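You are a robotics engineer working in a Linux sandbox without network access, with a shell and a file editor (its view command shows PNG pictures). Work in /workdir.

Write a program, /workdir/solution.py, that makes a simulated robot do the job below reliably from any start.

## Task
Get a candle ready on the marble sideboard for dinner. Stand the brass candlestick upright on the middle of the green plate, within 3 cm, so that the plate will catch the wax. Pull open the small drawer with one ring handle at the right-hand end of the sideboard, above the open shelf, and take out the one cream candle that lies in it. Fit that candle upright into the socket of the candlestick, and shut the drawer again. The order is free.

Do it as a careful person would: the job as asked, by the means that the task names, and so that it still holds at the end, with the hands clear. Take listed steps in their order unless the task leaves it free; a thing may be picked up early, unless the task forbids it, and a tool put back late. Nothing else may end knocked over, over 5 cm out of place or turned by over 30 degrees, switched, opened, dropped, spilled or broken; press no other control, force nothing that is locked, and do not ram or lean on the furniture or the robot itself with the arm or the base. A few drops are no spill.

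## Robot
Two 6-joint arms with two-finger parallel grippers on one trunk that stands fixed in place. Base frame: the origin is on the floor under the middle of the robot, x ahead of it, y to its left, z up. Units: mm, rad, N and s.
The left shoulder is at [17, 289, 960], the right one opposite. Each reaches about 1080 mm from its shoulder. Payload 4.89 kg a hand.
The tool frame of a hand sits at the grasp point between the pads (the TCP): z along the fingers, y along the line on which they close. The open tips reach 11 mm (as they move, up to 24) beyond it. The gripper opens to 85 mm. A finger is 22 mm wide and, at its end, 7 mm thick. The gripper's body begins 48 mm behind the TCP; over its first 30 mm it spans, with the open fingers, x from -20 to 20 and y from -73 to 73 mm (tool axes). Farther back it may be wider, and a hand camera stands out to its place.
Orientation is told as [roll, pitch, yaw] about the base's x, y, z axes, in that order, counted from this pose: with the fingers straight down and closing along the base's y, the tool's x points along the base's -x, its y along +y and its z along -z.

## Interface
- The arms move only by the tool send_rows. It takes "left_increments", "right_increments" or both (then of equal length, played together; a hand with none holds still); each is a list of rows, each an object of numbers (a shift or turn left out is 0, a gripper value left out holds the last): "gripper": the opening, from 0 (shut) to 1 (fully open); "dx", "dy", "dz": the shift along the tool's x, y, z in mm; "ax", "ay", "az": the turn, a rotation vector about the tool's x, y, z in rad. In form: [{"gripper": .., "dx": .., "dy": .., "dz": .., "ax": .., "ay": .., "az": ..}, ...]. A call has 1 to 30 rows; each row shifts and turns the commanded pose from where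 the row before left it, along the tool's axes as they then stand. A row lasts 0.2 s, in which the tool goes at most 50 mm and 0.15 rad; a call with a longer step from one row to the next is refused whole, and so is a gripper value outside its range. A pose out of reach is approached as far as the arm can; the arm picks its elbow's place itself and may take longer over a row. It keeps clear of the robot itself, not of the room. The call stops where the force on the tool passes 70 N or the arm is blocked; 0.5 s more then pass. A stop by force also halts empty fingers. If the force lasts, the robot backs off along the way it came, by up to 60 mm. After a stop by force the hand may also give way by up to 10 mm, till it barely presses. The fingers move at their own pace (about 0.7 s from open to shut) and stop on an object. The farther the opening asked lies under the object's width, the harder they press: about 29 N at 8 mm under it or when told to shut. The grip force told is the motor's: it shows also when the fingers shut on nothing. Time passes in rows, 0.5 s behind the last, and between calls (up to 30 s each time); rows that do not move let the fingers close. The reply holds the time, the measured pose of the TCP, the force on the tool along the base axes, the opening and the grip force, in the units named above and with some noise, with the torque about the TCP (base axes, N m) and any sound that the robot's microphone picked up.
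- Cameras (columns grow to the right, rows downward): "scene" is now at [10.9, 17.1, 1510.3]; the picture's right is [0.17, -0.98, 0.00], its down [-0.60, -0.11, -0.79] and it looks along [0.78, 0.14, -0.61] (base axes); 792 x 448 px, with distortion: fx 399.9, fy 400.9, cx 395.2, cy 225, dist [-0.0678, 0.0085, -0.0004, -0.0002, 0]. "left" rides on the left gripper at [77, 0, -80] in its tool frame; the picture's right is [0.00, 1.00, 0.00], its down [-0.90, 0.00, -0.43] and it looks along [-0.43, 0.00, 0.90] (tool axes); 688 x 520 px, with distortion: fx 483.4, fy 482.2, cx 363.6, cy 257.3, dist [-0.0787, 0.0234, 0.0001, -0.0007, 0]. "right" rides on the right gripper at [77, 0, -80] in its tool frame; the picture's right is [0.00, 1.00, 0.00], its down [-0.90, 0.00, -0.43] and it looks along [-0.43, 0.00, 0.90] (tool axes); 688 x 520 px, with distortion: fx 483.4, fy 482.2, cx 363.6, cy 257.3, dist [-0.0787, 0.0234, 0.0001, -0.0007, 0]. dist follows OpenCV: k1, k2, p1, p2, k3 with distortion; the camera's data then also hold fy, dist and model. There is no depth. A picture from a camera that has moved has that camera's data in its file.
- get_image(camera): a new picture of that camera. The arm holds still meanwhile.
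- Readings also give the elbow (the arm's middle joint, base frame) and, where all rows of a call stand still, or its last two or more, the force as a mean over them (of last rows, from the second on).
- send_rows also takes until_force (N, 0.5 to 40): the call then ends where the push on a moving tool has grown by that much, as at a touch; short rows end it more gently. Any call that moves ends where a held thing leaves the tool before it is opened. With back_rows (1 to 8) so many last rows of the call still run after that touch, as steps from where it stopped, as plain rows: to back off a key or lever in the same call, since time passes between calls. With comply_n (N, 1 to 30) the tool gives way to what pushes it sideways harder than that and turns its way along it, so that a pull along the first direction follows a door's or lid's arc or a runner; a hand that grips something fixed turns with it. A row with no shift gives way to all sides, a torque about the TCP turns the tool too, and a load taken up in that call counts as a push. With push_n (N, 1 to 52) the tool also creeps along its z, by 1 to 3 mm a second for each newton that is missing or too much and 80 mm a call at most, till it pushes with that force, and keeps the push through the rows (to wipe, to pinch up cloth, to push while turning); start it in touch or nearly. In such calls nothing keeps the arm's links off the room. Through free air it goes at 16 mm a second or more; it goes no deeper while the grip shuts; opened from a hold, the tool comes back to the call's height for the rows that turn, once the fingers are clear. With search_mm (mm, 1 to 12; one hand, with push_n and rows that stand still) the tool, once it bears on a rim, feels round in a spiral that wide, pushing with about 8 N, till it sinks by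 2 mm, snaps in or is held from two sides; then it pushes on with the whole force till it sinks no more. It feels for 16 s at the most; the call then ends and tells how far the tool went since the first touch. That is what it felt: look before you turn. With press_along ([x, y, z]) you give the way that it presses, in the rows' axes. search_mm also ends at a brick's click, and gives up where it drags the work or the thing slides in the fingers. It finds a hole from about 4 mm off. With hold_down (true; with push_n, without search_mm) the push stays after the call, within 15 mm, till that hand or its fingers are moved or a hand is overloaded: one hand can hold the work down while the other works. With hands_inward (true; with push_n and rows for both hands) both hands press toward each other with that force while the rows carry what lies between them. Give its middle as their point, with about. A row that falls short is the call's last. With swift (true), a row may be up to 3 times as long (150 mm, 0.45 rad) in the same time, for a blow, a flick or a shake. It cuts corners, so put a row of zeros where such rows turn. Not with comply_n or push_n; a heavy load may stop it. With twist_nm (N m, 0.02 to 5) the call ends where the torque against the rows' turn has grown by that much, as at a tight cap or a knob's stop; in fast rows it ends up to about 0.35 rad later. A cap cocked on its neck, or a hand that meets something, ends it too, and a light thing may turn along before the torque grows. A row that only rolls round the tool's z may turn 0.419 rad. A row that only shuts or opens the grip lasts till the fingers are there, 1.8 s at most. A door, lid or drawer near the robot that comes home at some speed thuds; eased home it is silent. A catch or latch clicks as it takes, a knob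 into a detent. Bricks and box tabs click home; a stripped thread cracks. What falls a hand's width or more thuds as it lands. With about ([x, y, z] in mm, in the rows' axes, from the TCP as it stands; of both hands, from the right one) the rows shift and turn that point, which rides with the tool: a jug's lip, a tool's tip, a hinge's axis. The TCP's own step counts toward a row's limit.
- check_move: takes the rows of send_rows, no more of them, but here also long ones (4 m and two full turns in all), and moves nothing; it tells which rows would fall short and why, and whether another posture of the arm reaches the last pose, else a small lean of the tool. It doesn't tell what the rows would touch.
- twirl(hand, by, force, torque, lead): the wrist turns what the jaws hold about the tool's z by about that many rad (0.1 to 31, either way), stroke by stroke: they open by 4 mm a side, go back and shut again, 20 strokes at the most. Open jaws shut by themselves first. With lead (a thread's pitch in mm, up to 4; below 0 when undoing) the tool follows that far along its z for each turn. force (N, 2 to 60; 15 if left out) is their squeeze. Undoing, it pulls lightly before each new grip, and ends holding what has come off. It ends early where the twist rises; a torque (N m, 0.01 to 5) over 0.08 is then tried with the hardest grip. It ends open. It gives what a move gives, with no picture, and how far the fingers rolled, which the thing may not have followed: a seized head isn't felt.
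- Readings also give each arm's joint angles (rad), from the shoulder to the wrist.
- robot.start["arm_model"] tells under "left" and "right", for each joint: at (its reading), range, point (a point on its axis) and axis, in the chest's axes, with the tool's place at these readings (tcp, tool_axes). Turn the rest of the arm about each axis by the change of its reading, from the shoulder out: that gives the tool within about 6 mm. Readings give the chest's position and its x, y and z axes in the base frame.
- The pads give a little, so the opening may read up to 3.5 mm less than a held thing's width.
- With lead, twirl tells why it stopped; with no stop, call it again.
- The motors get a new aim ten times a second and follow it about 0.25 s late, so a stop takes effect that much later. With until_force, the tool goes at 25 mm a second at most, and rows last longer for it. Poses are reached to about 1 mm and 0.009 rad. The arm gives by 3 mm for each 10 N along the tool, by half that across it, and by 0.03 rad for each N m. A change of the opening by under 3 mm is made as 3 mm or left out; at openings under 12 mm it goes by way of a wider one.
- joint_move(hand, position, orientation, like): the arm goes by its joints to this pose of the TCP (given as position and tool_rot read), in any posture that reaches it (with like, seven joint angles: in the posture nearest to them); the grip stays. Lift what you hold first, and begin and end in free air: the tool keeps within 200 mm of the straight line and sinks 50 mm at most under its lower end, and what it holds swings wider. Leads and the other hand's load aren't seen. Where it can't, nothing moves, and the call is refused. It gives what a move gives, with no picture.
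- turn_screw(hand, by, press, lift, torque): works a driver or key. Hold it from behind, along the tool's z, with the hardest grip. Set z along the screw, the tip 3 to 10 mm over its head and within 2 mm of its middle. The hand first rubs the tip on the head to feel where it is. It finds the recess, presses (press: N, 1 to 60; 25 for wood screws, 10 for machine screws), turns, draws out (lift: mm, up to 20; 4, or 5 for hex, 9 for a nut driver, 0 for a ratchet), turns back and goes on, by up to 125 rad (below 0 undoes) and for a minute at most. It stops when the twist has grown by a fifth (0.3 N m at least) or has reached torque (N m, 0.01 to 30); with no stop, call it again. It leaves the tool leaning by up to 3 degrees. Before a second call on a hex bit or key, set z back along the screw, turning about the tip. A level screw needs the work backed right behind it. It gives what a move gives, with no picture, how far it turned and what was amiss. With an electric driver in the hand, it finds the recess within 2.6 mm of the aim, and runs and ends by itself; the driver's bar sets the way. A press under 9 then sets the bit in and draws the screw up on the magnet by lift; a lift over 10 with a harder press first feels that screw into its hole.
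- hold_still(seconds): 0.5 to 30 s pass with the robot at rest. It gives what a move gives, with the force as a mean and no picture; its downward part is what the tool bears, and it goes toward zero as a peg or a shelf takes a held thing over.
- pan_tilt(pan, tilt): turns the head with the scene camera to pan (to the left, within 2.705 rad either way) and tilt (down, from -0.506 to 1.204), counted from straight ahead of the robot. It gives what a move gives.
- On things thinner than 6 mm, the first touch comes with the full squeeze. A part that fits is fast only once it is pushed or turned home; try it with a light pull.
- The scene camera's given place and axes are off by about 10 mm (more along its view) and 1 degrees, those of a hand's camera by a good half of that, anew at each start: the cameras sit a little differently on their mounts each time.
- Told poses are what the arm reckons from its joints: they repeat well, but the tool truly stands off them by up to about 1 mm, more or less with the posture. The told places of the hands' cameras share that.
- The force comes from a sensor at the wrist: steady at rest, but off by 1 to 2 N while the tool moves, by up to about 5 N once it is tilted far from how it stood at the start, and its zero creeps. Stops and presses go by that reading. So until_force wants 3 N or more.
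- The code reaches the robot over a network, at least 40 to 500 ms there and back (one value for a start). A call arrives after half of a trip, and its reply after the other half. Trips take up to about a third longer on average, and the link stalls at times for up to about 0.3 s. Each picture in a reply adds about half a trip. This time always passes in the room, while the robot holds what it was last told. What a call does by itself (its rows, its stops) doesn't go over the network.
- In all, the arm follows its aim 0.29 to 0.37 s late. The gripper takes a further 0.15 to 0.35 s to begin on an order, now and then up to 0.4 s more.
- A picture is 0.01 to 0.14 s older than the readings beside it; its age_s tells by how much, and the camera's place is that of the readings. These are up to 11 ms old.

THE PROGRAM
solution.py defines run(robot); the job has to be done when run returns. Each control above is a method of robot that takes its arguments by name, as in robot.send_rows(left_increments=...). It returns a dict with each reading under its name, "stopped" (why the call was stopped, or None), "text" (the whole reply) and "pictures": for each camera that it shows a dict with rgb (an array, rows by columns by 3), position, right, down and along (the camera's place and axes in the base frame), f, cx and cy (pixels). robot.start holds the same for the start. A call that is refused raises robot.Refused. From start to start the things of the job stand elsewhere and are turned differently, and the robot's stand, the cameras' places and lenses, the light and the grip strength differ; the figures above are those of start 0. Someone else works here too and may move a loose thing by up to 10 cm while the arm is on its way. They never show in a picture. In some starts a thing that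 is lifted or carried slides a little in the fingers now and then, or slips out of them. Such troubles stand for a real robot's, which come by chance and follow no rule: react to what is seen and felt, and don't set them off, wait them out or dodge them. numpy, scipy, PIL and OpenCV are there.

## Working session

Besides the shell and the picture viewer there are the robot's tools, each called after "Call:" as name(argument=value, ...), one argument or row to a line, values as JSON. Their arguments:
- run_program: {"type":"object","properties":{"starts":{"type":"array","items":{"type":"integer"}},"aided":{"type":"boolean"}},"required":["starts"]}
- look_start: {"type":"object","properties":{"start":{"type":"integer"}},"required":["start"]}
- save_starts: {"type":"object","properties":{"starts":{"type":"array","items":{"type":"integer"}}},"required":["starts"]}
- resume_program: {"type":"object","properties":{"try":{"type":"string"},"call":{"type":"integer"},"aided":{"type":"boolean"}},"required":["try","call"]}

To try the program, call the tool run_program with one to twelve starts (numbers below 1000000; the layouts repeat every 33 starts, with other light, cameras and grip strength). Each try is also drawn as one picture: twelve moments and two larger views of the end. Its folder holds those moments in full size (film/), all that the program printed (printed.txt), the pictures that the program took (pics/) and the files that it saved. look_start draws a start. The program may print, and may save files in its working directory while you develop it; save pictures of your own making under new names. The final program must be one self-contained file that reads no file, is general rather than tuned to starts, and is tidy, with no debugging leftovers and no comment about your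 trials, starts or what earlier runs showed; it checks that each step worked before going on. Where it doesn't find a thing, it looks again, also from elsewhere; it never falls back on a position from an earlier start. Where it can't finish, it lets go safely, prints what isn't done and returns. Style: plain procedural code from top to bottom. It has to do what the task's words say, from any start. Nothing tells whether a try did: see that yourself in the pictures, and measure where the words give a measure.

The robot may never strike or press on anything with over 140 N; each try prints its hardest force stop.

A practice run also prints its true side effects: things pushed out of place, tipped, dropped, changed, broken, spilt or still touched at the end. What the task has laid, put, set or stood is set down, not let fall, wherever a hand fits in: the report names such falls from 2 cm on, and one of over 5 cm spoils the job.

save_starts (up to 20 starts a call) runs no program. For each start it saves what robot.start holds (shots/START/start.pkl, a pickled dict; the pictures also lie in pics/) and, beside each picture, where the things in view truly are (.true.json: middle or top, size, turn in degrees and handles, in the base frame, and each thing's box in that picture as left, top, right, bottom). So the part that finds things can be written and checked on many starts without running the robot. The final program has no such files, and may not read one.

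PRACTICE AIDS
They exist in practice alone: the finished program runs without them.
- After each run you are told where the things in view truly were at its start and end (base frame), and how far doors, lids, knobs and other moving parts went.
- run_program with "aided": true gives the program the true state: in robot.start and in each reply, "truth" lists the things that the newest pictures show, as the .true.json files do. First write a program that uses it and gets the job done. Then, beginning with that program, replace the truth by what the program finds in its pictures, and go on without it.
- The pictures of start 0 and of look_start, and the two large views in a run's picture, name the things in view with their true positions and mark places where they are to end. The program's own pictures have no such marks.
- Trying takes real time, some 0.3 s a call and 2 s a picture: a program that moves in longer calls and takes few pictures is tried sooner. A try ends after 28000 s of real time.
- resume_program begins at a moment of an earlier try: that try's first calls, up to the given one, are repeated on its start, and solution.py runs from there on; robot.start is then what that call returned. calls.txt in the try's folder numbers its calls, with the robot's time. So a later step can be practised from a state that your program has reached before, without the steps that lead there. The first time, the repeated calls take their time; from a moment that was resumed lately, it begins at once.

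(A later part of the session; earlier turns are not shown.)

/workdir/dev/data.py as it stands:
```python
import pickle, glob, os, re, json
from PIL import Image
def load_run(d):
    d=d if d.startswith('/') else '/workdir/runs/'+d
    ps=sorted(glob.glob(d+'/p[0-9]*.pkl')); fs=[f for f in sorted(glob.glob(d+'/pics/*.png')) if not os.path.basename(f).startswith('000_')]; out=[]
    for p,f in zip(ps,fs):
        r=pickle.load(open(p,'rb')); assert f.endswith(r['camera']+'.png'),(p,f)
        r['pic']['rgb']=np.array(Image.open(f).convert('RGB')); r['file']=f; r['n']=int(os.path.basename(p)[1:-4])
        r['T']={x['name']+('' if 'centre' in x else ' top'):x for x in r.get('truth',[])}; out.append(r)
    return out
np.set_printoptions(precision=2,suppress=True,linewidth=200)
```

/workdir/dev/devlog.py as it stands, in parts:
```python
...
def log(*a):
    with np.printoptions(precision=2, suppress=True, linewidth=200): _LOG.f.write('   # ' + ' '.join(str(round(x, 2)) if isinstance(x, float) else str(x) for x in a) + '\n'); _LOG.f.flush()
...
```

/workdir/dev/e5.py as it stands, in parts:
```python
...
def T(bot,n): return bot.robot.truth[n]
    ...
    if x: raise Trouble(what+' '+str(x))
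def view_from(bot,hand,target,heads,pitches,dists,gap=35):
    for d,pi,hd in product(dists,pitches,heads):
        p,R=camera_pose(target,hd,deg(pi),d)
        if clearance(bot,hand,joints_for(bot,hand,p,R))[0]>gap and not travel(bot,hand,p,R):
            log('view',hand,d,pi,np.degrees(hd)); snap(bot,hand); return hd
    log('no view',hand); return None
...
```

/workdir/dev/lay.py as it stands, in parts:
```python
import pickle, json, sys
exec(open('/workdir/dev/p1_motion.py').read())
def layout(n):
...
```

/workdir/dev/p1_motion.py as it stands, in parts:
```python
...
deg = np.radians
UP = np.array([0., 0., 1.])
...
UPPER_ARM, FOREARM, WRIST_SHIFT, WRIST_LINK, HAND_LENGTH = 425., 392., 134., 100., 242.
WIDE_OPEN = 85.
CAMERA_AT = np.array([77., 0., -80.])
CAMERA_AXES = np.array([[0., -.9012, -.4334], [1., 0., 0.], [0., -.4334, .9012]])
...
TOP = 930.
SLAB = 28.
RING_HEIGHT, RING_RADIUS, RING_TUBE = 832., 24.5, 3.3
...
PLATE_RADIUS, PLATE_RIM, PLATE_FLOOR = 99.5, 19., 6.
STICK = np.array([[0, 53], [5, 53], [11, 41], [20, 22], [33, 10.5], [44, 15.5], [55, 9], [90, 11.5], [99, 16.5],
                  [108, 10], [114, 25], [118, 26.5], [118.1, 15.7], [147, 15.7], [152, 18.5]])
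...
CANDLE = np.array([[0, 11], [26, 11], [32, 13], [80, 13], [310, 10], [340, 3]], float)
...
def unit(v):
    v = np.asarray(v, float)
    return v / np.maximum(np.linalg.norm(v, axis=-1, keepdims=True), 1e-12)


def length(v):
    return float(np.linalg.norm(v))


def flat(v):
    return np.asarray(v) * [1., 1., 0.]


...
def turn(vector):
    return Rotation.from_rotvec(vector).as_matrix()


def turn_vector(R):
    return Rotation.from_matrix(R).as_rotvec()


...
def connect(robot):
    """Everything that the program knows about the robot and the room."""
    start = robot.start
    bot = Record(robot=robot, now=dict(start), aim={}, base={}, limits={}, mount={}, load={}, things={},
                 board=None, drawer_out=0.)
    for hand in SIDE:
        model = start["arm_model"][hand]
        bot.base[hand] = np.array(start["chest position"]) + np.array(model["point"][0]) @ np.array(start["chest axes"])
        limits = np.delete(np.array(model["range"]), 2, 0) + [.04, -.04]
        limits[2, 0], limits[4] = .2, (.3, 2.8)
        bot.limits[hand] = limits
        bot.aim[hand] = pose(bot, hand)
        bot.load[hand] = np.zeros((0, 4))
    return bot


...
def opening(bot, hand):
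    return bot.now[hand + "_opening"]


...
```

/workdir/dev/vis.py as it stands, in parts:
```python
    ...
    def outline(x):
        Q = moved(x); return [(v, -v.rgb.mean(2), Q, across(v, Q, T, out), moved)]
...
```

View /workdir/dev/s.png

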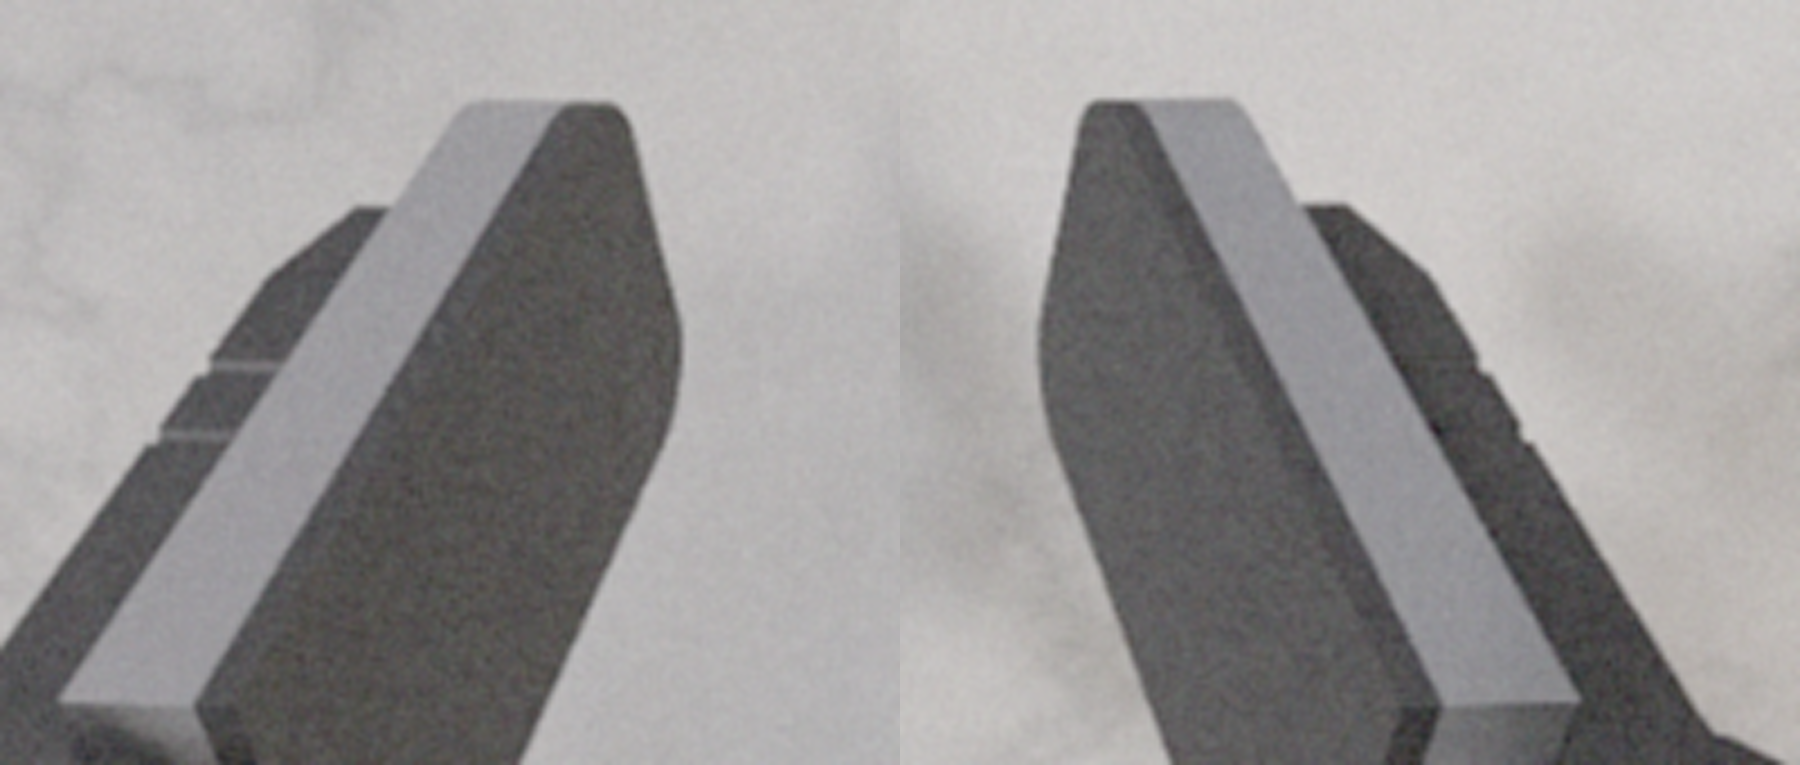

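```bash
cd /workdir/dev; cat > p2_vision.py <<'EOF'


# ---------------------------------------------------------------- measuring in pictures

def make_view(picture, mount=None):
    """A picture with its lens and place. mount is the camera's shift and turn away from its told place."""
    at = np.array(picture["position"], float)
    axes = Rotation.from_matrix(np.column_stack([picture["right"], picture["down"], picture["along"]])).as_matrix()
    if mount is not None:
        at, axes = at + axes @ mount[0], axes @ mount[1]
    return Record(rgb=picture["rgb"].astype(np.float32), at=at, axes=axes, dist=np.array(picture["dist"], float),
                  focal=np.array([picture["f"], picture["fy"]]), centre=np.array([picture["cx"], picture["cy"]]))


def project(view, P):
    seen = (P - view.at) @ view.axes
    x, y = (seen[..., i] / np.maximum(seen[..., 2], 1e-3) for i in (0, 1))
    k1, k2, p1, p2, k3 = view.dist
    r2 = np.minimum(x * x + y * y, 3.)
    bulge = 1 + r2 * (k1 + r2 * (k2 + r2 * k3))
    return np.stack([x * bulge + 2 * p1 * x * y + p2 * (r2 + 2 * x * x),
                     y * bulge + 2 * p2 * x * y + p1 * (r2 + 2 * y * y)], -1) * view.focal + view.centre


def in_picture(view, P, margin=4):
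    pixels = project(view, P)
    return ((pixels > margin) & (pixels < np.array(view.rgb.shape[1::-1]) - 1 - margin)).all(-1)


def sample(view, image, P):
    """The image at a table of points."""
    pixels = np.clip(project(view, P), -9, 9999).astype(np.float32)
    return cv2.remap(image, pixels, None, cv2.INTER_LINEAR, borderMode=cv2.BORDER_REPLICATE)


def brass(rgb):
    return np.clip(((rgb[..., 0] - rgb[..., 2]) / (rgb.sum(-1) + 30) - .1) / .25, 0, 1)


def green(rgb):
    return np.clip((rgb[..., 1] - rgb[..., 0]) / (rgb.sum(-1) + 30) / .14, 0, 1)


def pale(rgb):
    return np.log(np.maximum(2 * rgb[..., 2] - rgb[..., 0], 0) + 50)


def bright(rgb):
    return np.log(rgb.mean(-1) + 25)


def dark(rgb):
    return -bright(rgb)


def straight_outline(view, p, R, edges):
    """Points and outward normals along edges (from, to, outward, count), given in the axes R at p."""
    points, normals = [], []
    for a, b, outward, count in edges:
        P = p + np.linspace(a, b, count) @ R.T
        N = unit(np.cross(P - view.at, P[-1] - P[0]))
        points.append(P)
        normals.append(N * np.sign(N @ R @ outward)[:, None])
    return np.concatenate(points), np.concatenate(normals)


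def circle_outline(view, middle, R, radius, angles):
    """Points and outward normals on a circle round the third of the axes R."""
    outward = np.outer(np.cos(angles), R[:, 0]) + np.outer(np.sin(angles), R[:, 1])
    P = middle + radius * outward
    N = unit(np.cross(P - view.at, np.cross(R[:, 2], outward)))
    return P, N * np.sign((N * outward).sum(1))[:, None]


def round_outline(view, foot, axis, profile, count):
    """Points and outward normals on the silhouette of a turned thing."""
    heights, radii = profile.T
    eye_height = (view.at - foot) @ axis
    toward = view.at - foot - eye_height * axis
    slopes = np.diff(radii) / np.diff(heights)
    grazing = np.arccos(np.clip((radii[:-1] + slopes * (eye_height - heights[:-1])) / length(toward), -1, 1))
    ends = np.pi * np.array([eye_height < heights[0], eye_height > heights[-1]])
    corners = np.stack([heights.repeat(2), radii.repeat(2), np.r_[ends[0], grazing.repeat(2), ends[1]]], 1)
    steps = np.diff(corners, axis=0)
    way = np.r_[0, np.cumsum(np.sqrt(steps[:, 0] ** 2 + steps[:, 1] ** 2 + (corners[1:, 1] * steps[:, 2]) ** 2) + 1e-6)]
    along = (np.arange(count) + .5) / count * way[-1] + [[0], [1e-3]]
    h, r, angle = (np.interp(along, way, column)[..., None] for column in corners.T)
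    points, normals = [], []
    for side in (-1, 1):
        P, ahead = foot + h * axis + r * (np.cos(angle) * unit(toward) + side * np.sin(angle) * np.cross(axis, unit(toward)))
        points.append(P)
        normals.append(side * unit(np.cross(P - view.at, ahead - P)))
    P, N = np.concatenate(points), np.concatenate(normals)
    probes = (P + 1.5 * N - foot)[:, None] + unit(P - view.at)[:, None] * np.linspace(-200, 200, 161)[:, None]
    probe_heights = probes @ axis
    probe_radii = np.linalg.norm(probes - probe_heights[..., None] * axis, axis=-1)
    clear = (probe_radii > np.interp(probe_heights, heights, radii, 0, 0)).all(1)
    return P[clear], N[clear]


def finger_outline(view, p, R):
    edges = []
    for s in (-1, 1):
        inner, tip = s * WIDE_OPEN / 2, FINGER_TIP
        edges += [((-11, inner, tip - 22), (-11, inner, tip - 7), (0, -s, 0), 12),
                  ((-5, inner, tip), (5, inner, tip), (0, -s, 0), 10),
                  ((9.3, inner + s, tip - 1.3), (9.3, inner + 6 * s, tip - 1.3), (0, 0, 1), 8),
                  ((11, inner + 1.3 * s, tip - 33), (11, inner + 1.3 * s, tip - 7), (0, s, 0), 12),
                  ((11, inner + 7.6 * s, tip - 33), (11, inner + 7.6 * s, tip - 17), (0, -s, 0), 8),
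                  ((11, inner + 2 * s, tip - 37.5), (11, inner + 7 * s, tip - 37.5), (0, 0, 1), 4)]
    return straight_outline(view, p, R, edges)


def slab_outline(view, p, R):
    end = TOP - SLAB * ((view.at - p) @ R[:, 1] < -SLAB_END)
    front = TOP - SLAB * ((view.at - p) @ R[:, 0] < 0)
    return straight_outline(view, p, R, [((0, 15 - SLAB_END, front), (0, 700, front), (-1, 0, 0), 60),
                                         ((15, -SLAB_END, end), (450, -SLAB_END, end), (0, -1, 0), 36)])


def ring_outline(view, p, R):
    angles = np.linspace(.5, 2 * np.pi - .5, 44)
    P, N = circle_outline(view, p, R[:, [2, 1, 0]], RING_RADIUS, angles)
    return np.vstack([P + RING_TUBE * N, P - RING_TUBE * N]), np.vstack([N, -N])


def plate_outline(view, p, R):
    return circle_outline(view, p + PLATE_RIM * R[:, 2], R, PLATE_RADIUS, np.linspace(0, 2 * np.pi, 90, endpoint=False))


def stick_outline(view, p, R):
    return round_outline(view, p, R[:, 2], STICK, 120)


def candle_outline(view, p, R):
    return round_outline(view, p, R[:, 2], CANDLE, 120)


def grid(*spans):
    """All sums of whole steps along directions; a span is (direction, reach, step)."""
    lines = [np.outer(np.arange(-(reach // step), reach // step + 1) * step, way) for way, reach, step in spans]
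    return np.array([np.sum(parts, 0) for parts in product(*lines)])


def search(view, kind, outline, poses, shifts, gap):
    """The pose, among poses moved by shifts, at which the outline has the most of kind inside and the least outside."""
    image, best = kind(cv2.GaussianBlur(view.rgb, (0, 0), 1.)), (-np.inf, None)
    for p, R in poses:
        P, N = outline(view, p, R)
        every = 1 + len(P) // 110
        P, N = shifts[:, None] + P[::every], N[::every]
        contrast = np.clip(sample(view, image, P - gap * N) - sample(view, image, P + gap * N), -.8, .8)
        scores = (contrast * in_picture(view, P)).mean(1)
        if scores.max() > best[0]:
            best = scores.max(), (p + shifts[scores.argmax()], R)
    return best[1]


def edge_offsets(view, kind, P, N, reach):
    """For each outline point: how many pixels outward the edge lies, how clear it is, and a pixel's size there."""
    pixel = 1 / np.linalg.norm(project(view, P + N) - project(view, P), axis=1)
    offsets = np.arange(-reach - 2.5, reach + 2.6, .5)
    colours = sample(view, view.rgb, P[:, None] + N[:, None] * (pixel[:, None] * offsets)[..., None])
    slope = np.linalg.norm(gaussian_filter1d(colours, 1.6, axis=1, order=1), axis=2)[:, 4:-4]
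    likeness = kind(gaussian_filter1d(colours, 1.6, axis=1))
    score = slope * np.clip((likeness[:, :-8] - likeness[:, 8:]) / .25, .1, 1)
    rows, peak = np.arange(len(P)), score[:, 1:-1].argmax(1) + 1
    before, at, after = (slope[rows, peak + k] for k in (-1, 0, 1))
    fraction = np.clip(.5 * (after - before) / np.maximum(2 * at - before - after, 1e-6), -1, 1)
    return offsets[peak + 4] + .5 * fraction, np.clip(score[rows, peak] / 4, 0, 1), pixel


def fit(views, kind, outline, pose, slack, reaches=(8, 4, 2.5)):
    """Move an outline onto the edges in the views. slack is its freedom along and round its own axes (mm, degrees).

    Returns the pose and the share of the outline in sight that lies on a clear edge."""
    (p0, R0), slack = pose, np.r_[slack[:3], deg(slack[3:])]
    p, R, x = p0, R0, np.zeros(6)
    for reach in reaches:
        parts = []
        for view in views:
            P, N = outline(view, p, R)
            seen = in_picture(view, P)
            if seen.sum() < 15:
                return pose, 0.
            offsets, weights, pixel = edge_offsets(view, kind, P[seen], N[seen], reach)
            leverage = np.hstack([N @ R0, np.cross(P - p, N) @ R0])[seen] * slack / pixel[:, None]
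            parts.append((leverage, offsets, weights))
        leverage, offsets, weights = map(np.concatenate, zip(*parts))
        step = np.zeros(6)
        for scale in np.geomspace(reach, max(.7, reach / 5), 6):
            trust = weights / (1 + ((offsets - leverage @ step) / scale) ** 2) ** 2
            step = np.linalg.solve(leverage.T @ (leverage * trust[:, None]) + np.eye(6), leverage.T @ (trust * offsets) - x)
        x = x + step
        p, R = p0 + R0 @ (x * slack)[:3], R0 @ turn((x * slack)[3:])
    return (p, R), float(np.mean((np.abs(offsets - leverage @ step) < 1.3) & (weights > .5)))


def camera_mount(picture):
    """How a hand's camera sits off its told place, from the open fingers in its picture; and how sure that is."""
    view = make_view(picture)
    R = view.axes @ CAMERA_AXES.T
    p = view.at - R @ CAMERA_AT
    shifts = grid(*[(way, 16.5, 1.5) for way in view.axes.T])
    (q, Q), quality = fit([view], dark, finger_outline, search(view, dark, finger_outline, [(p, R)], shifts, 1.2),
                          (8, 8, 8, .6, .6, .6), (8, 4, 2.5, 2.5))
    back = R @ Q.T
    return (view.axes.T @ (p + back @ (view.at - q) - view.at), view.axes.T @ back @ view.axes), quality
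EOF
sed -i 's/^from scipy.ndimage import .*/from scipy.ndimage import gaussian_filter1d/; s/^WIDE_OPEN = 85.$/WIDE_OPEN, FINGER_TIP = 85., 11./; s/^SLAB = 28.$/SLAB, SLAB_END = 28., 200./' p1_motion.py
cat > lib.py <<'EOF'
exec(open('/workdir/dev/p1_motion.py').read()); exec(open('/workdir/dev/p2_vision.py').read()); exec(open('/workdir/dev/data.py').read())
def overlay(view,kind,outline,pose,zoom=2,crop=True,reach=2.5):
    P,N=outline(view,*pose); k=in_picture(view,P); P,N=P[k],N[k]; im=cv2.resize(view.rgb.astype(np.uint8),None,fx=zoom,fy=zoom,interpolation=cv2.INTER_CUBIC)[:,:,::-1].copy()
    if not len(P): return im
    o,w,px=edge_offsets(view,kind,P,N,reach); uv=(project(view,P)+.5)*zoom-.5
    for a,oo,ww in zip(uv,o,w): cv2.circle(im,tuple((a*16).round().astype(int)),16,(0,255,0) if abs(oo)<1.3 and ww>.5 else (0,0,255),-1,cv2.LINE_AA,4)
    if crop: lo=np.maximum(uv.min(0)-30,0).astype(int); hi=(uv.max(0)+30).astype(int); im=im[lo[1]:hi[1],lo[0]:hi[0]]
    return im
def sheet(ims,name='s.png',W=1900):
    rows=[[]]
    for im in ims:
        if sum(i.shape[1] for i in rows[-1])+im.shape[1]>W and rows[-1]: rows.append([])
        rows[-1].append(im)
    out=[]
    for r in rows:
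        h=max(i.shape[0] for i in r); a=np.hstack([np.pad(i,((0,h-i.shape[0]),(0,0),(0,0))) for i in r]); out.append(np.pad(a,((0,4),(0,max(0,W-a.shape[1])),(0,0)))[:,:W])
    cv2.imwrite('/workdir/dev/'+name,np.vstack(out))
EOF
cat > t4.py <<'EOF'
exec(open('lib.py').read()); import time
res=[]
for d in ['009_start15','009_start1','009_start4','009_start5','009_start7','009_start21','008_start1','008_start15']:
    for r in load_run(d):
        if r['camera']=='scene' or 'view_from' not in r['who'] or r['n']>45: continue
        t=time.time(); m,q=camera_mount(r['pic']); print(d,r['n'],r['camera'],m[0],np.degrees(turn_vector(m[1])),round(q,2),round(time.time()-t,1),r[r['camera']+'_opening'])
        v=make_view(r['pic'],m); v0=make_view(r['pic']); R=v0.axes@CAMERA_AXES.T; p=v0.at-R@CAMERA_AT
        P,N=finger_outline(v,p,R); o,w,_=edge_offsets(v,dark,P,N,4); o[~in_picture(v,P)|(w<.5)]=np.nan
        if q>.5: res.append(o)
print(np.nanmedian(res,0).reshape(2,-1).round(1)); print(np.nanstd(res,0).reshape(2,-1).round(1))
EOF
python3 t4.py 2>&1 | grep -v Warn
```

```text
  print(np.nanmedian(res,0).reshape(2,-1).round(1)); print(np.nanstd(res,0).reshape(2,-1).round(1))
  var = nanvar(a, axis=axis, dtype=dtype, out=out, ddof=ddof,
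009_start15 6 right [ 3.18  0.51 -0.16] [ 0.26  0.41 -0.22] 0.78 1.8 85.2
009_start15 10 left [ 4.5  -3.46  2.27] [0.22 0.11 0.1 ] 0.83 1.1 85.2
009_start15 31 left [ 4.41 -3.5   2.29] [0.2  0.15 0.07] 0.77 1.4 85.2
009_start1 5 right [-5.09  4.02 -5.47] [0.14 0.58 0.3 ] 0.81 1.3 85.0
009_start1 8 left [-0.87  4.43  9.89] [0.27 0.05 0.06] 0.75 1.1 85.0
009_start1 29 left [-0.96  4.59  9.84] [0.37 0.09 0.04] 0.84 1.1 85.0
009_start4 5 right [-3.48  5.4  -0.58] [-0.    0.16 -0.16] 0.79 1.4 85.2
009_start4 8 left [-2.16  0.35  5.4 ] [0.55 0.24 0.15] 0.84 1.2 85.2
009_start4 29 left [-2.32  0.31  5.44] [0.51 0.29 0.1 ] 0.74 1.2 85.2
009_start5 5 right [-6.59  1.28 -9.87] [-0.09  0.65  0.59] 0.79 1.2 85.2
009_start5 8 left [ 0.11 -4.59  3.22] [-0.09  0.09 -0.42] 0.83 1.2 85.2
009_start5 29 left [ 0.08 -4.48  3.22] [-0.01  0.11 -0.43] 0.77 1.1 85.2
009_start7 5 right [ 0.77  0.92 12.31] [ 0.21 -0.26  0.12] 0.82 1.2 85.2
009_start7 8 left [0.1  4.58 3.53] [-0.27  0.38 -0.23] 0.83 1.5 85.2
009_start7 29 left [-0.    4.6   3.53] [-0.26  0.41 -0.26] 0.75 0.9 85.2
009_start21 5 right [1.96 1.06 1.75] [0.21 0.29 0.27] 0.79 1.2 85.2
009_start21 8 left [ 5.09 -1.28 -5.74] [0.28 0.01 0.37] 0.82 0.9 85.2
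009_start21 29 left [ 5.05 -1.49 -6.21] [0.21 0.04 0.35] 0.76 1.0 84.8
008_start1 2 right [-5.03  3.98 -5.5 ] [0.12 0.57 0.32] 0.78 1.0 85.0
008_start1 4 right [-5.02  4.   -5.48] [0.12 0.56 0.32] 0.83 1.5 85.0
008_start1 7 left [-0.82  4.46  9.82] [0.27 0.05 0.13] 0.67 1.0 85.0
008_start1 9 left [-0.88  4.55  9.85] [0.35 0.05 0.06] 0.85 0.9 85.0
008_start1 40 left [-0.87  4.36  9.47] [0.25 0.05 0.08] 0.84 1.0 85.0
008_start15 2 right [ 3.35  0.41 -0.18] [ 0.19  0.35 -0.18] 0.76 1.5 85.2
008_start15 4 right [ 3.16  0.42 -0.12] [ 0.2   0.43 -0.22] 0.74 1.0 85.2
008_start15 7 left [ 4.55 -3.46  2.26] [0.22 0.09 0.11] 0.82 1.0 85.2
008_start15 9 left [ 4.54 -3.34  2.22] [0.29 0.11 0.12] 0.81 0.9 85.2
008_start15 35 left [ 4.44 -3.42  2.28] [0.25 0.16 0.09] 0.71 1.1 85.2
[[ 0.2  0.2  0.2  0.2  0.3  0.2  0.2  0.2  0.1  0.2  0.1  0.1  0.1  0.1  0.   0.   0.   0.   0.   0.   0.1  0.1 -0.1 -0.1 -0.4 -0.   0.1  0.1  0.   0.1  0.1  0.1  0.1  0.1  0.1  0.1  0.2  0.1  0.1
   0.1  0.2  0.2  4.5  4.5  4.5  4.5  4.5  4.5  4.5  4.5 -0.1 -0.1 -0.   nan]
 [ 0.2  0.2  0.2  0.2  0.2  0.2  0.3  0.2  0.2  0.1  0.1  0.1  0.1  0.1  0.1  0.1  0.1  0.1  0.1  0.1  0.1  0.1 -0.  -0.1 -0.3 -0.1 -0.  -0.  -0.  -0.   0.2  0.2  0.1  0.1  0.2  0.2  0.2  0.1  0.2
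   0.2  0.2  0.2  4.5  4.5  4.5  4.5  4.5  4.5  4.5  4.5 -0.1 -0.  -0.   nan]]
[[0.5 0.5 0.3 1.1 1.1 0.1 0.8 0.7 0.1 0.2 0.4 0.2 0.8 0.8 1.  0.7 0.6 0.8 0.6 0.5 0.7 0.3 0.6 0.3 0.5 2.1 0.9 0.1 0.9 0.6 0.1 0.1 0.1 0.1 0.1 0.1 0.1 0.1 0.1 0.1 0.1 0.1 0.  0.  0.  0.  0.  2.5 0.
  0.  0.1 0.1 0.1 nan]
 [1.1 1.5 0.2 0.8 0.3 0.4 0.5 0.1 0.3 0.2 0.1 0.2 0.8 0.2 0.1 0.5 0.8 0.1 0.1 0.1 0.8 0.3 0.9 0.6 0.7 2.  0.9 0.7 0.1 0.4 0.1 0.2 0.1 0.1 0.1 0.1 0.1 0.1 0.1 0.1 0.1 0.1 0.  0.  0.  0.  0.  0.  0.1
  0.1 0.7 0.1 0.1 nan]]
```

```bash
cd /workdir/dev; sed -i 's/inner + 7.6 \* s/inner + 6.5 * s/g; s/(11, inner + 7 \* s, tip - 37.5)/(11, inner + 6 * s, tip - 37.5)/; s/(9.3, inner + 6 \* s, tip - 1.3)/(9.3, inner + 5.5 * s, tip - 1.3)/' p2_vision.py; python3 t4.py 2>&1 | grep -v Warn | tail -12 | cut -c1-260
cat > t5.py <<'EOF'
exec(open('lib.py').read())
ims=[]
for d in ['009_start15','009_start1','009_start4','009_start5','009_start7','009_start21']:
    Rs=load_run(d); M={}
    for r in Rs:
        if r['camera']!='scene' and r['camera'] not in M and 'view_from' in r['who']: M[r['camera']]=camera_mount(r['pic'])[0]
    D=Rs[0]['T']['candle drawer']; ring=np.array(D['handles'][0])+[0,0,24]; U=-unit(D['axis']); B=np.column_stack([U,np.cross(UP,U),UP])
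    for i,r in enumerate(Rs):
        c=r['camera']
        if c=='scene': continue
        v=make_view(r['pic'],M[c]); T=r['T']; out=[]
        if 'side plate top' in T and 'view_from' in r['who'] and i<12:
            p=np.array([*T['side plate top']['top'][:2],TOP]); (q,Q),g=fit([v],green,plate_outline,(p,np.eye(3)),(10,10,5,0,0,0),(16,8,4,2.5))
            if g>.3: out.append(('plate',q-p,round(g,2)))
        if 'brass candlestick' in T:
            s=T['brass candlestick']; p=np.array([*s['centre'][:2],s['centre'][2]-76]); (q,Q),g=fit([v],brass,stick_outline,(p,np.eye(3)),(10,10,3,0,0,0),(16,8,4,2.5))
            if g>.2: out.append(('stick',q-p,round(g,2),round(length(p-v.at))))
            if d=='009_start1' and i in (2,3,4,9): ims.append(overlay(v,brass,stick_outline,(q,Q)))
        if r['who']=='job>snap' and i<13:
            (q,Q),g=fit([v],bright,ring_outline,(ring,B),(10,10,5,0,0,0),(12,6,3,2.5))
            if g>.3: out.append(('ring',(q-ring)@B,round(g,2)))
            if d=='009_start1' and g>.3: ims.append(overlay(v,bright,ring_outline,(q,Q)))
        if 'view_from' in r['who'] and i<12 or r['who']=='job>snap' and i==10:
            (q,Q),g=fit([v],pale,slab_outline,(flat(ring),B),(10,10,0,0,0,2),(16,8,4,2.5))
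            if g>.3: out.append(('slab',(q-flat(ring))@B,np.degrees(turn_vector(B.T@Q))[2:],round(g,2)))
        if out: print(d[4:],i,c[0],*[x for o in out for x in o])
sheet(ims)
EOF
python3 t5.py
```

```text
008_start15 4 right [ 3.15  0.3  -0.11] [ 0.14  0.44 -0.23] 0.9 1.1 85.2
008_start15 7 left [ 4.53 -3.62  2.25] [0.14 0.1  0.11] 0.99 1.1 85.2
008_start15 9 left [ 4.58 -3.53  2.23] [0.2  0.1  0.12] 0.98 1.2 85.2
008_start15 35 left [ 4.44 -3.57  2.23] [0.18 0.15 0.09] 0.87 1.5 85.2
[[ 0.1  0.1  0.1  0.1  0.2  0.1  0.1  0.2  0.   0.1  0.1  0.1 -0.  -0.  -0.  -0.1 -0.1 -0.  -0.  -0.  -0.   0.  -0.1 -0.1 -0.3 -0.1  0.1  0.1  0.1  0.1  0.3  0.3  0.3  0.3  0.3  0.2  0.4  0.3  0.3
   0.3  0.3  0.2  0.4  0.4  0.4  0.4  0.4  0.3  0.3  0.3  0.1  0.   0.1 -0. ]
 [ 0.2  0.1  0.1  0.1  0.1  0.1  0.1  0.1  0.2  0.1  0.1  0.1  0.   0.   0.1  0.   0.   0.   0.   0.  -0.   0.  -0.  -0.  -0.3 -0.1  0.   0.   0.  -0.   0.4  0.3  0.4  0.3  0.4  0.3  0.3  0.3  0.3
   0.3  0.3  0.3  0.3  0.3  0.4  0.3  0.3  0.3  0.2  0.3  0.1  0.   0.1 -0.3]]
[[0.5 0.5 0.3 1.1 1.1 0.1 0.7 0.7 0.1 0.1 0.9 0.2 0.8 0.8 0.9 0.7 0.6 0.8 0.5 0.5 0.7 0.2 0.6 0.8 0.4 1.5 0.6 0.6 0.2 1.  0.2 0.2 0.1 0.1 0.1 0.1 0.1 0.1 0.1 0.1 0.2 0.1 0.2 0.2 0.1 0.1 0.1 0.1 0.1
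  0.1 0.1 0.1 0.1 0.8]
 [1.1 1.5 0.2 0.8 0.3 0.4 0.5 0.1 0.3 0.2 0.1 0.2 0.5 0.5 0.2 0.5 0.8 0.8 0.7 0.4 0.1 0.6 1.  0.6 1.  1.3 1.8 0.2 0.1 0.1 0.1 0.2 0.1 0.1 0.2 0.1 0.1 0.1 0.1 0.1 0.1 0.2 0.2 0.2 0.2 0.2 0.1 0.1 0.1
  0.1 0.7 0.1 0.1 1.8]]
start15 1 r plate [ 0.02  0.55 -2.12] 0.87 slab [-0.62 -3.7   0.  ] [0.13] 1.0
start15 2 l stick [2.16 0.52 2.49] 0.8 288
start15 3 l stick [ 2.72 -0.44  0.54] 0.62 238
start15 4 l stick [ 2.37 -0.5   0.76] 0.6 168
start15 5 l stick [ 0.39 -2.32  0.82] 0.41 109
start15 6 l stick [ 1.42 -1.22  1.88] 0.36 110
start15 7 l stick [ 0.31 -0.88  1.24] 0.48 109
start15 8 l stick [3.86 0.5  0.71] 0.64 238
start15 9 l plate [ 2.31  0.17 -0.85] 0.87 stick [ 2.76  0.43 -0.68] 0.89 365 slab [-6.33 -5.29  0.  ] [0.22] 1.0
start15 10 l stick [-1.55 -4.2   0.35] 0.74 496 ring [ 1.86 -2.55 -1.84] 0.76 slab [ 7.08 -2.99  0.  ] [0.19] 0.79
start15 11 l ring [ 3.   -2.61  0.11] 0.86
start15 22 r stick [ 2.07  9.64 -4.64] 0.67 528
start15 23 r stick [ 2.05  9.86 -4.73] 0.69 529
start15 24 r stick [ 1.97  9.24 -4.56] 0.64 529
start15 25 r stick [ 2.86  8.86 -4.85] 0.71 528
start1 1 r slab [-0.   -4.23  0.  ] [-0.02] 0.74
start1 2 l plate [ 2.22  0.15 -1.28] 0.68 stick [ 2.05  2.04 -1.02] 0.76 329
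start1 3 l stick [0.55 1.1  0.02] 0.65 235
start1 4 l stick [ 0.57  1.05 -0.08] 0.57 165
start1 5 l stick [0.11 0.99 0.13] 0.39 105
start1 6 l stick [-0.15  1.26 -0.05] 0.43 105
start1 7 l stick [-0.71  2.3   1.13] 0.23 106
start1 8 l stick [2.63 0.49 0.5 ] 0.57 236
start1 9 l plate [ 1.66  1.1  -1.35] 0.87 stick [ 1.88  0.82 -0.87] 0.88 358 slab [-5.53  1.25  0.  ] [0.05] 0.55
start1 10 r ring [ 0.69 -0.08 -1.9 ] 0.75 slab [ 4.93 -1.72  0.  ] [0.03] 0.69
start1 11 r stick [ 9.5   1.92 -3.78] 0.35 442 ring [ 0.98  0.24 -0.14] 0.89
start1 18 l stick [ 1.72  0.4  -0.28] 0.88 335
start1 19 l stick [ 3.12  1.08 -1.1 ] 0.74 335
start1 20 l stick [ 1.87  1.04 -0.06] 0.7 335
start1 21 l stick [ 2.02  1.61 -0.38] 0.64 335
start1 22 l stick [ 3.35  1.62 -1.29] 0.68 334
start1 23 r stick [-16.17   4.79   8.1 ] 0.24 421
start4 1 r plate [-0.15  1.31  0.43] 0.9 slab [ 0.01 -4.31  0.  ] [0.13] 0.74
start4 2 l stick [ 0.01  2.59 -2.27] 0.78 299
start4 3 l stick [-1.78  1.76 -1.05] 0.67 239
start4 4 l stick [-1.53  1.53 -1.07] 0.55 168
start4 5 l stick [-2.41  1.43 -0.4 ] 0.45 109
start4 6 l stick [-2.65  1.69 -0.18] 0.45 109
start4 7 l stick [-3.13  3.49 -0.07] 0.36 110
start4 8 l stick [-0.81  2.65 -1.02] 0.63 240
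start4 9 l plate [ 0.04  1.73 -2.97] 0.88 stick [ 1.34  1.39 -2.92] 0.78 355 slab [-5.53  7.08  0.  ] [-0.05] 0.97
start4 10 r stick [-3.92  0.59  1.78] 0.78 450 ring [ 1.05  0.78 -1.21] 0.75 slab [ 6.64 -1.77  0.  ] [0.06] 0.67
start4 11 r ring [0.95 0.49 0.48] 0.89
start4 12 r stick [ 1.3   1.88 -0.73] 0.84 428
start4 18 l stick [-0.81  2.99 -0.4 ] 0.84 339
start4 19 l stick [-0.55  2.65 -0.95] 0.86 336
start4 20 l stick [-2.07  2.7  -0.12] 0.82 335
start4 21 l stick [-1.86  2.49 -0.11] 0.8 336
start4 22 l stick [-2.14  2.53 -0.02] 0.79 335
start5 1 r plate [ 1.87 -0.17 -0.2 ] 0.85 slab [-0.   -5.74  0.  ] [-0.04] 0.71
start5 2 l stick [ 0.72 -0.52  1.53] 0.68 289
start5 3 l stick [ 0.34 -0.77  1.31] 0.64 237
start5 4 l stick [-0.64 -0.67  1.79] 0.51 168
start5 5 l stick [-1.67 -0.02  2.  ] 0.63 107
start5 6 l stick [-1.99 -0.38  2.75] 0.52 108
start5 7 l stick [-0.79  0.23  2.32] 0.39 107
start5 8 l stick [ 2.89 -1.32  1.59] 0.65 237
start5 9 l plate [ 1.42 -0.41 -0.6 ] 0.84 stick [ 3.56 -2.19 -0.77] 0.8 354 slab [-4.34  1.21  0.  ] [-0.] 1.0
start5 10 r stick [-2.2  -2.37  1.59] 0.68 489 ring [ 1.98 -1.2  -1.05] 0.78 slab [ 8.05 -3.86  0.  ] [-0.08] 0.65
start5 11 r ring [ 2.2  -0.81  0.69] 0.89
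start5 22 l stick [1.75 0.09 1.13] 0.76 335
start5 23 l stick [ 2.18 -0.72  1.61] 0.89 334
start5 24 l stick [ 1.84 -0.51  1.69] 0.81 335
start5 25 l stick [ 1.81 -0.55  1.66] 0.82 335
start5 26 l stick [ 2.4  -0.49  1.6 ] 0.84 335
start7 1 r plate [ 1.41  1.78 -2.24] 0.95 slab [ 0.01 -3.8   0.  ] [0.09] 0.97
start7 2 l stick [1.52 1.43 0.39] 0.6 292
start7 3 l stick [-0.23  1.07  0.3 ] 0.68 241
start7 4 l stick [0.27 1.51 0.38] 0.55 170
start7 5 l stick [-2.1   1.26  0.42] 0.38 111
start7 6 l stick [-1.02  1.65  1.28] 0.35 111
start7 7 l stick [0.03 1.69 1.22] 0.38 111
start7 8 l stick [3.28 1.05 0.83] 0.62 241
start7 9 l plate [ 0.84  1.5  -0.6 ] 0.86 stick [ 2.11  1.56 -0.86] 0.87 365 slab [-4.82  0.88  0.  ] [-0.1] 0.89
start7 10 r stick [-2.58  0.17  0.21] 0.67 418 ring [-0.01  0.36 -1.74] 0.76 slab [5.15 1.28 0.  ] [-0.03] 0.77
start7 11 r ring [ 1.3   0.49 -0.4 ] 0.85
start7 12 r stick [ 1.05  1.07 -1.3 ] 0.9 400
start7 18 l stick [0.74 2.71 0.98] 0.8 340
start7 19 l stick [ 1.85  1.73 -0.21] 0.87 338
start7 20 l stick [0.31 0.98 0.96] 0.8 337
start7 21 l stick [0.08 1.92 1.03] 0.8 338
start7 22 l stick [ 2.39  1.66 -0.73] 0.91 338
start21 1 r plate [ 1.7   2.87 -3.75] 0.87 slab [-2.15 -3.52  0.  ] [0.28] 0.83
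start21 2 l plate [ 1.96 -0.77 -1.06] 0.94 stick [-0.83 -0.83  0.24] 0.7 294
start21 3 l stick [-0.61 -0.13  0.69] 0.68 249
start21 4 l stick [-1.9  -2.24  0.9 ] 0.56 179
start21 5 l stick [-2.44 -3.52  1.02] 0.45 119
start21 6 l stick [-2.02 -3.05  1.19] 0.45 119
start21 7 l stick [-2.98 -2.07  2.13] 0.41 119
start21 8 l stick [ 0.16 -0.45  1.31] 0.7 248
start21 9 l plate [-0.12 -0.98 -1.42] 0.83 stick [-0.15 -0.55 -1.16] 0.89 375 slab [-8.34 -2.63  0.  ] [0.32] 0.74
start21 10 l stick [-2.05 -0.99 -1.79] 0.36 550 ring [-1.5  -0.12 -2.22] 0.78 slab [ 2.76 -1.88  0.  ] [0.48] 0.81
start21 11 l ring [-0.42  0.14  0.34] 0.91
start21 18 r stick [-0.1   6.7  -4.98] 0.77 472
start21 19 r stick [-0.1   5.98 -4.57] 0.75 472
start21 20 r stick [-0.04  6.08 -4.64] 0.78 472
start21 21 r stick [-0.07  5.8  -4.54] 0.79 472
```

View /workdir/dev/s.png

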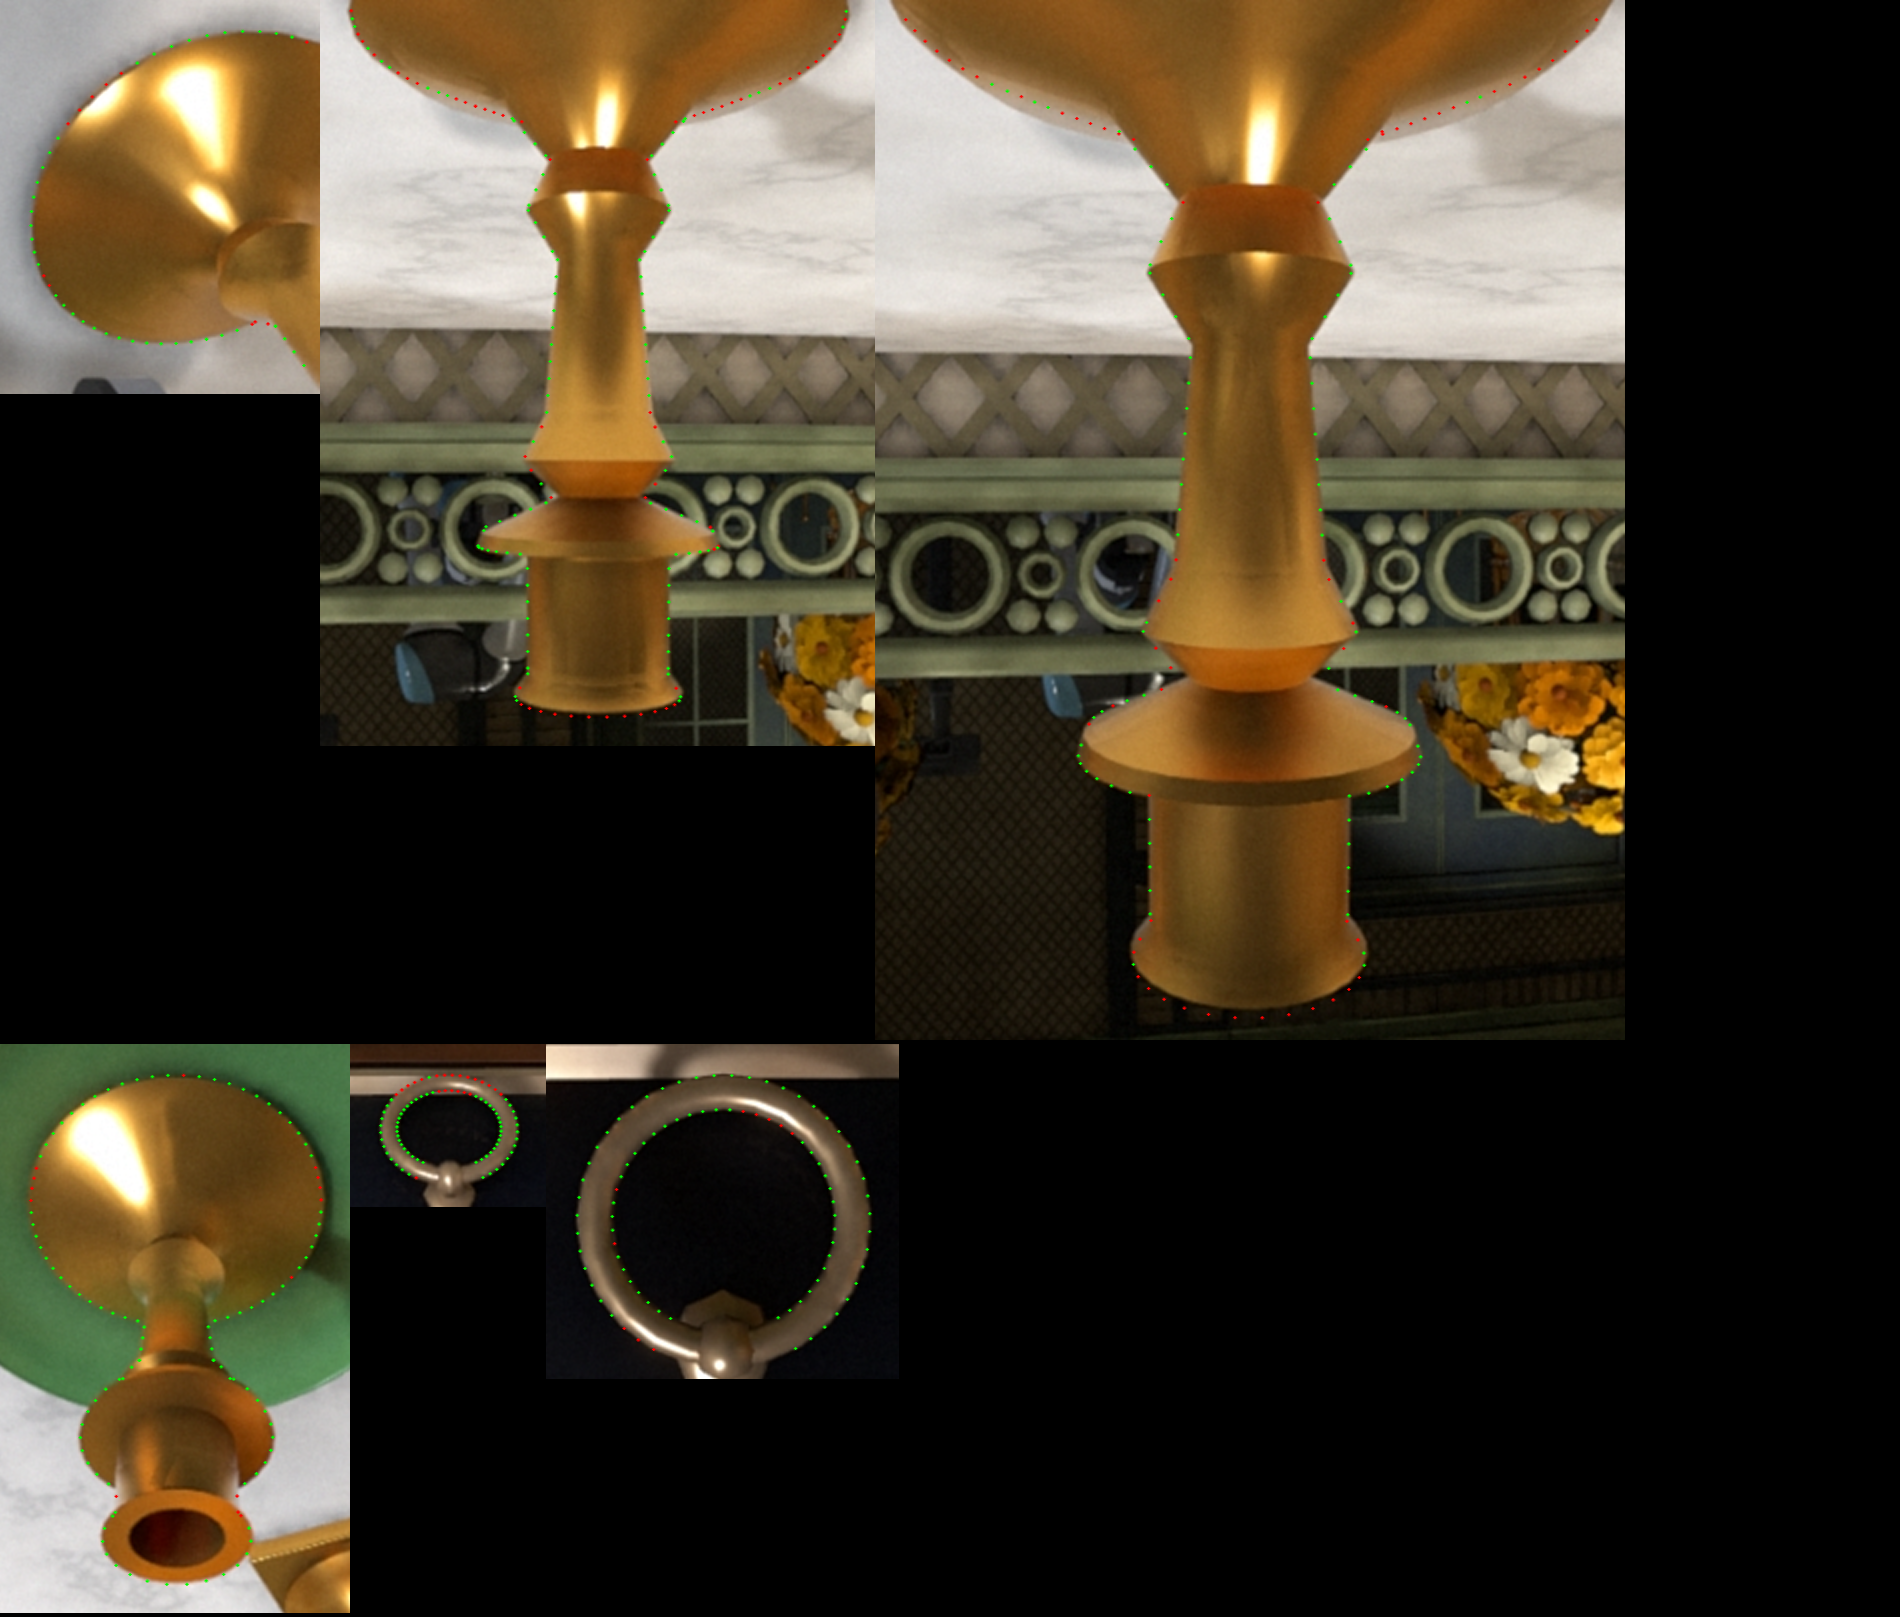

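```bash
cd /workdir/dev; cat > t6.py <<'EOF'
exec(open('lib.py').read())
def mounts(Rs):
    M={}
    for r in Rs:
        if r['camera']!='scene' and r['camera'] not in M and 'view_from' in r['who']: M[r['camera']]=camera_mount(r['pic'])[0]
    return M
items=[]
for d in ['009_start15','009_start1','009_start4','009_start5','009_start7','009_start21','008_start1','008_start15']:
    Rs=load_run(d); M=mounts(Rs)
    for i,r in enumerate(Rs):
        c=r['camera']; T=r['T']
        if c=='scene' or 'brass candlestick' not in T or T['brass candlestick']['tilt']: continue
        v=make_view(r['pic'],M[c]); s=T['brass candlestick']; p=np.array([*s['centre'][:2],s['centre'][2]-76])
        if length(p-v.at)>380 or length(p-v.at)<130: continue
        if fit([v],brass,stick_outline,(p,np.eye(3)),(3,3,3,0,0,0))[1]>.45: items.append((v,p))
print(len(items))
STICK=np.array([[0, 53], [5, 53], [11, 41], [20, 22], [33, 10.5], [44, 15.5], [55, 9], [88, 11.5], [98, 16.5],
                  [107, 10], [114, 26], [118, 26.5], [119, 15.7], [147, 15.7], [151, 18.5],[152,18.5]],float); S0=STICK.copy()
for it in range(6):
    n=STICK.size; H=np.eye(n)/1.5**2; g=-(STICK-S0).ravel()/1.5**2; qs=[]; es=[]
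    for v,p in items:
        (q,Q),ql=fit([v],brass,stick_outline,(p,np.eye(3)),(3,3,3,.2,.2,0)); qs.append(ql); es.append([(q-p)@unit(flat(p-v.at)),(q-p)[2]])
        P,N=stick_outline(v,q,Q); k=in_picture(v,P); P,N=P[k],N[k]; o,w,px=edge_offsets(v,brass,P,N,4)
        h=(P-q)@Q[:,2]; er=unit(P-q-h[:,None]*Q[:,2]); Wt=np.stack([np.interp(h,STICK[:,0],e) for e in np.eye(len(STICK))],1)
        J=np.stack([Wt*(N@Q[:,2])[:,None],Wt*(N*er).sum(1)[:,None]],2).reshape(len(P),-1)/px[:,None]; Jp=N/px[:,None]
        w=w/(1+(o/1.5)**2)**2
        A=Jp.T@(Jp*w[:,None])+np.eye(3)*3; B=J.T@(Jp*w[:,None]); b=Jp.T@(w*o)-3*(q-p)
        H+=J.T@(J*w[:,None])-B@np.linalg.solve(A,B.T); g+=J.T@(w*o)-B@np.linalg.solve(A,b)
    STICK=STICK+np.linalg.solve(H,g).reshape(-1,2)
    for i in range(1,len(STICK)): STICK[i,0]=max(STICK[i,0],STICK[i-1,0]+.1)
    print(np.mean(qs),np.mean(es,0),np.std(es,0))
print(STICK.round(1).tolist())
sheet([overlay(v,brass,stick_outline,fit([v],brass,stick_outline,(p,np.eye(3)),(3,3,3,.2,.2,0))[0]) for v,p in items[3::7]])
EOF
python3 t6.py
```

```text
61
0.7165466684062712 [1.19 0.35] [1.51 1.16]
0.845598189392704 [ 0.21 -0.07] [1.23 0.89]
0.8510555378262474 [ 0.12 -0.04] [1.23 0.85]
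0.8537983720952822 [ 0.16 -0.05] [1.23 0.84]
0.8564299949952953 [ 0.13 -0.02] [1.24 0.84]
0.8542268152254706 [ 0.14 -0.02] [1.25 0.84]
[[-0.7, 50.7], [5.8, 53.5], [10.3, 39.7], [21.9, 20.2], [33.8, 10.8], [44.8, 15.7], [55.7, 8.8], [89.3, 11.8], [99.6, 16.8], [107.5, 9.0], [115.3, 25.4], [118.5, 26.7], [120.4, 15.8], [147.2, 15.9], [151.4, 18.8], [151.5, 18.7]]
```

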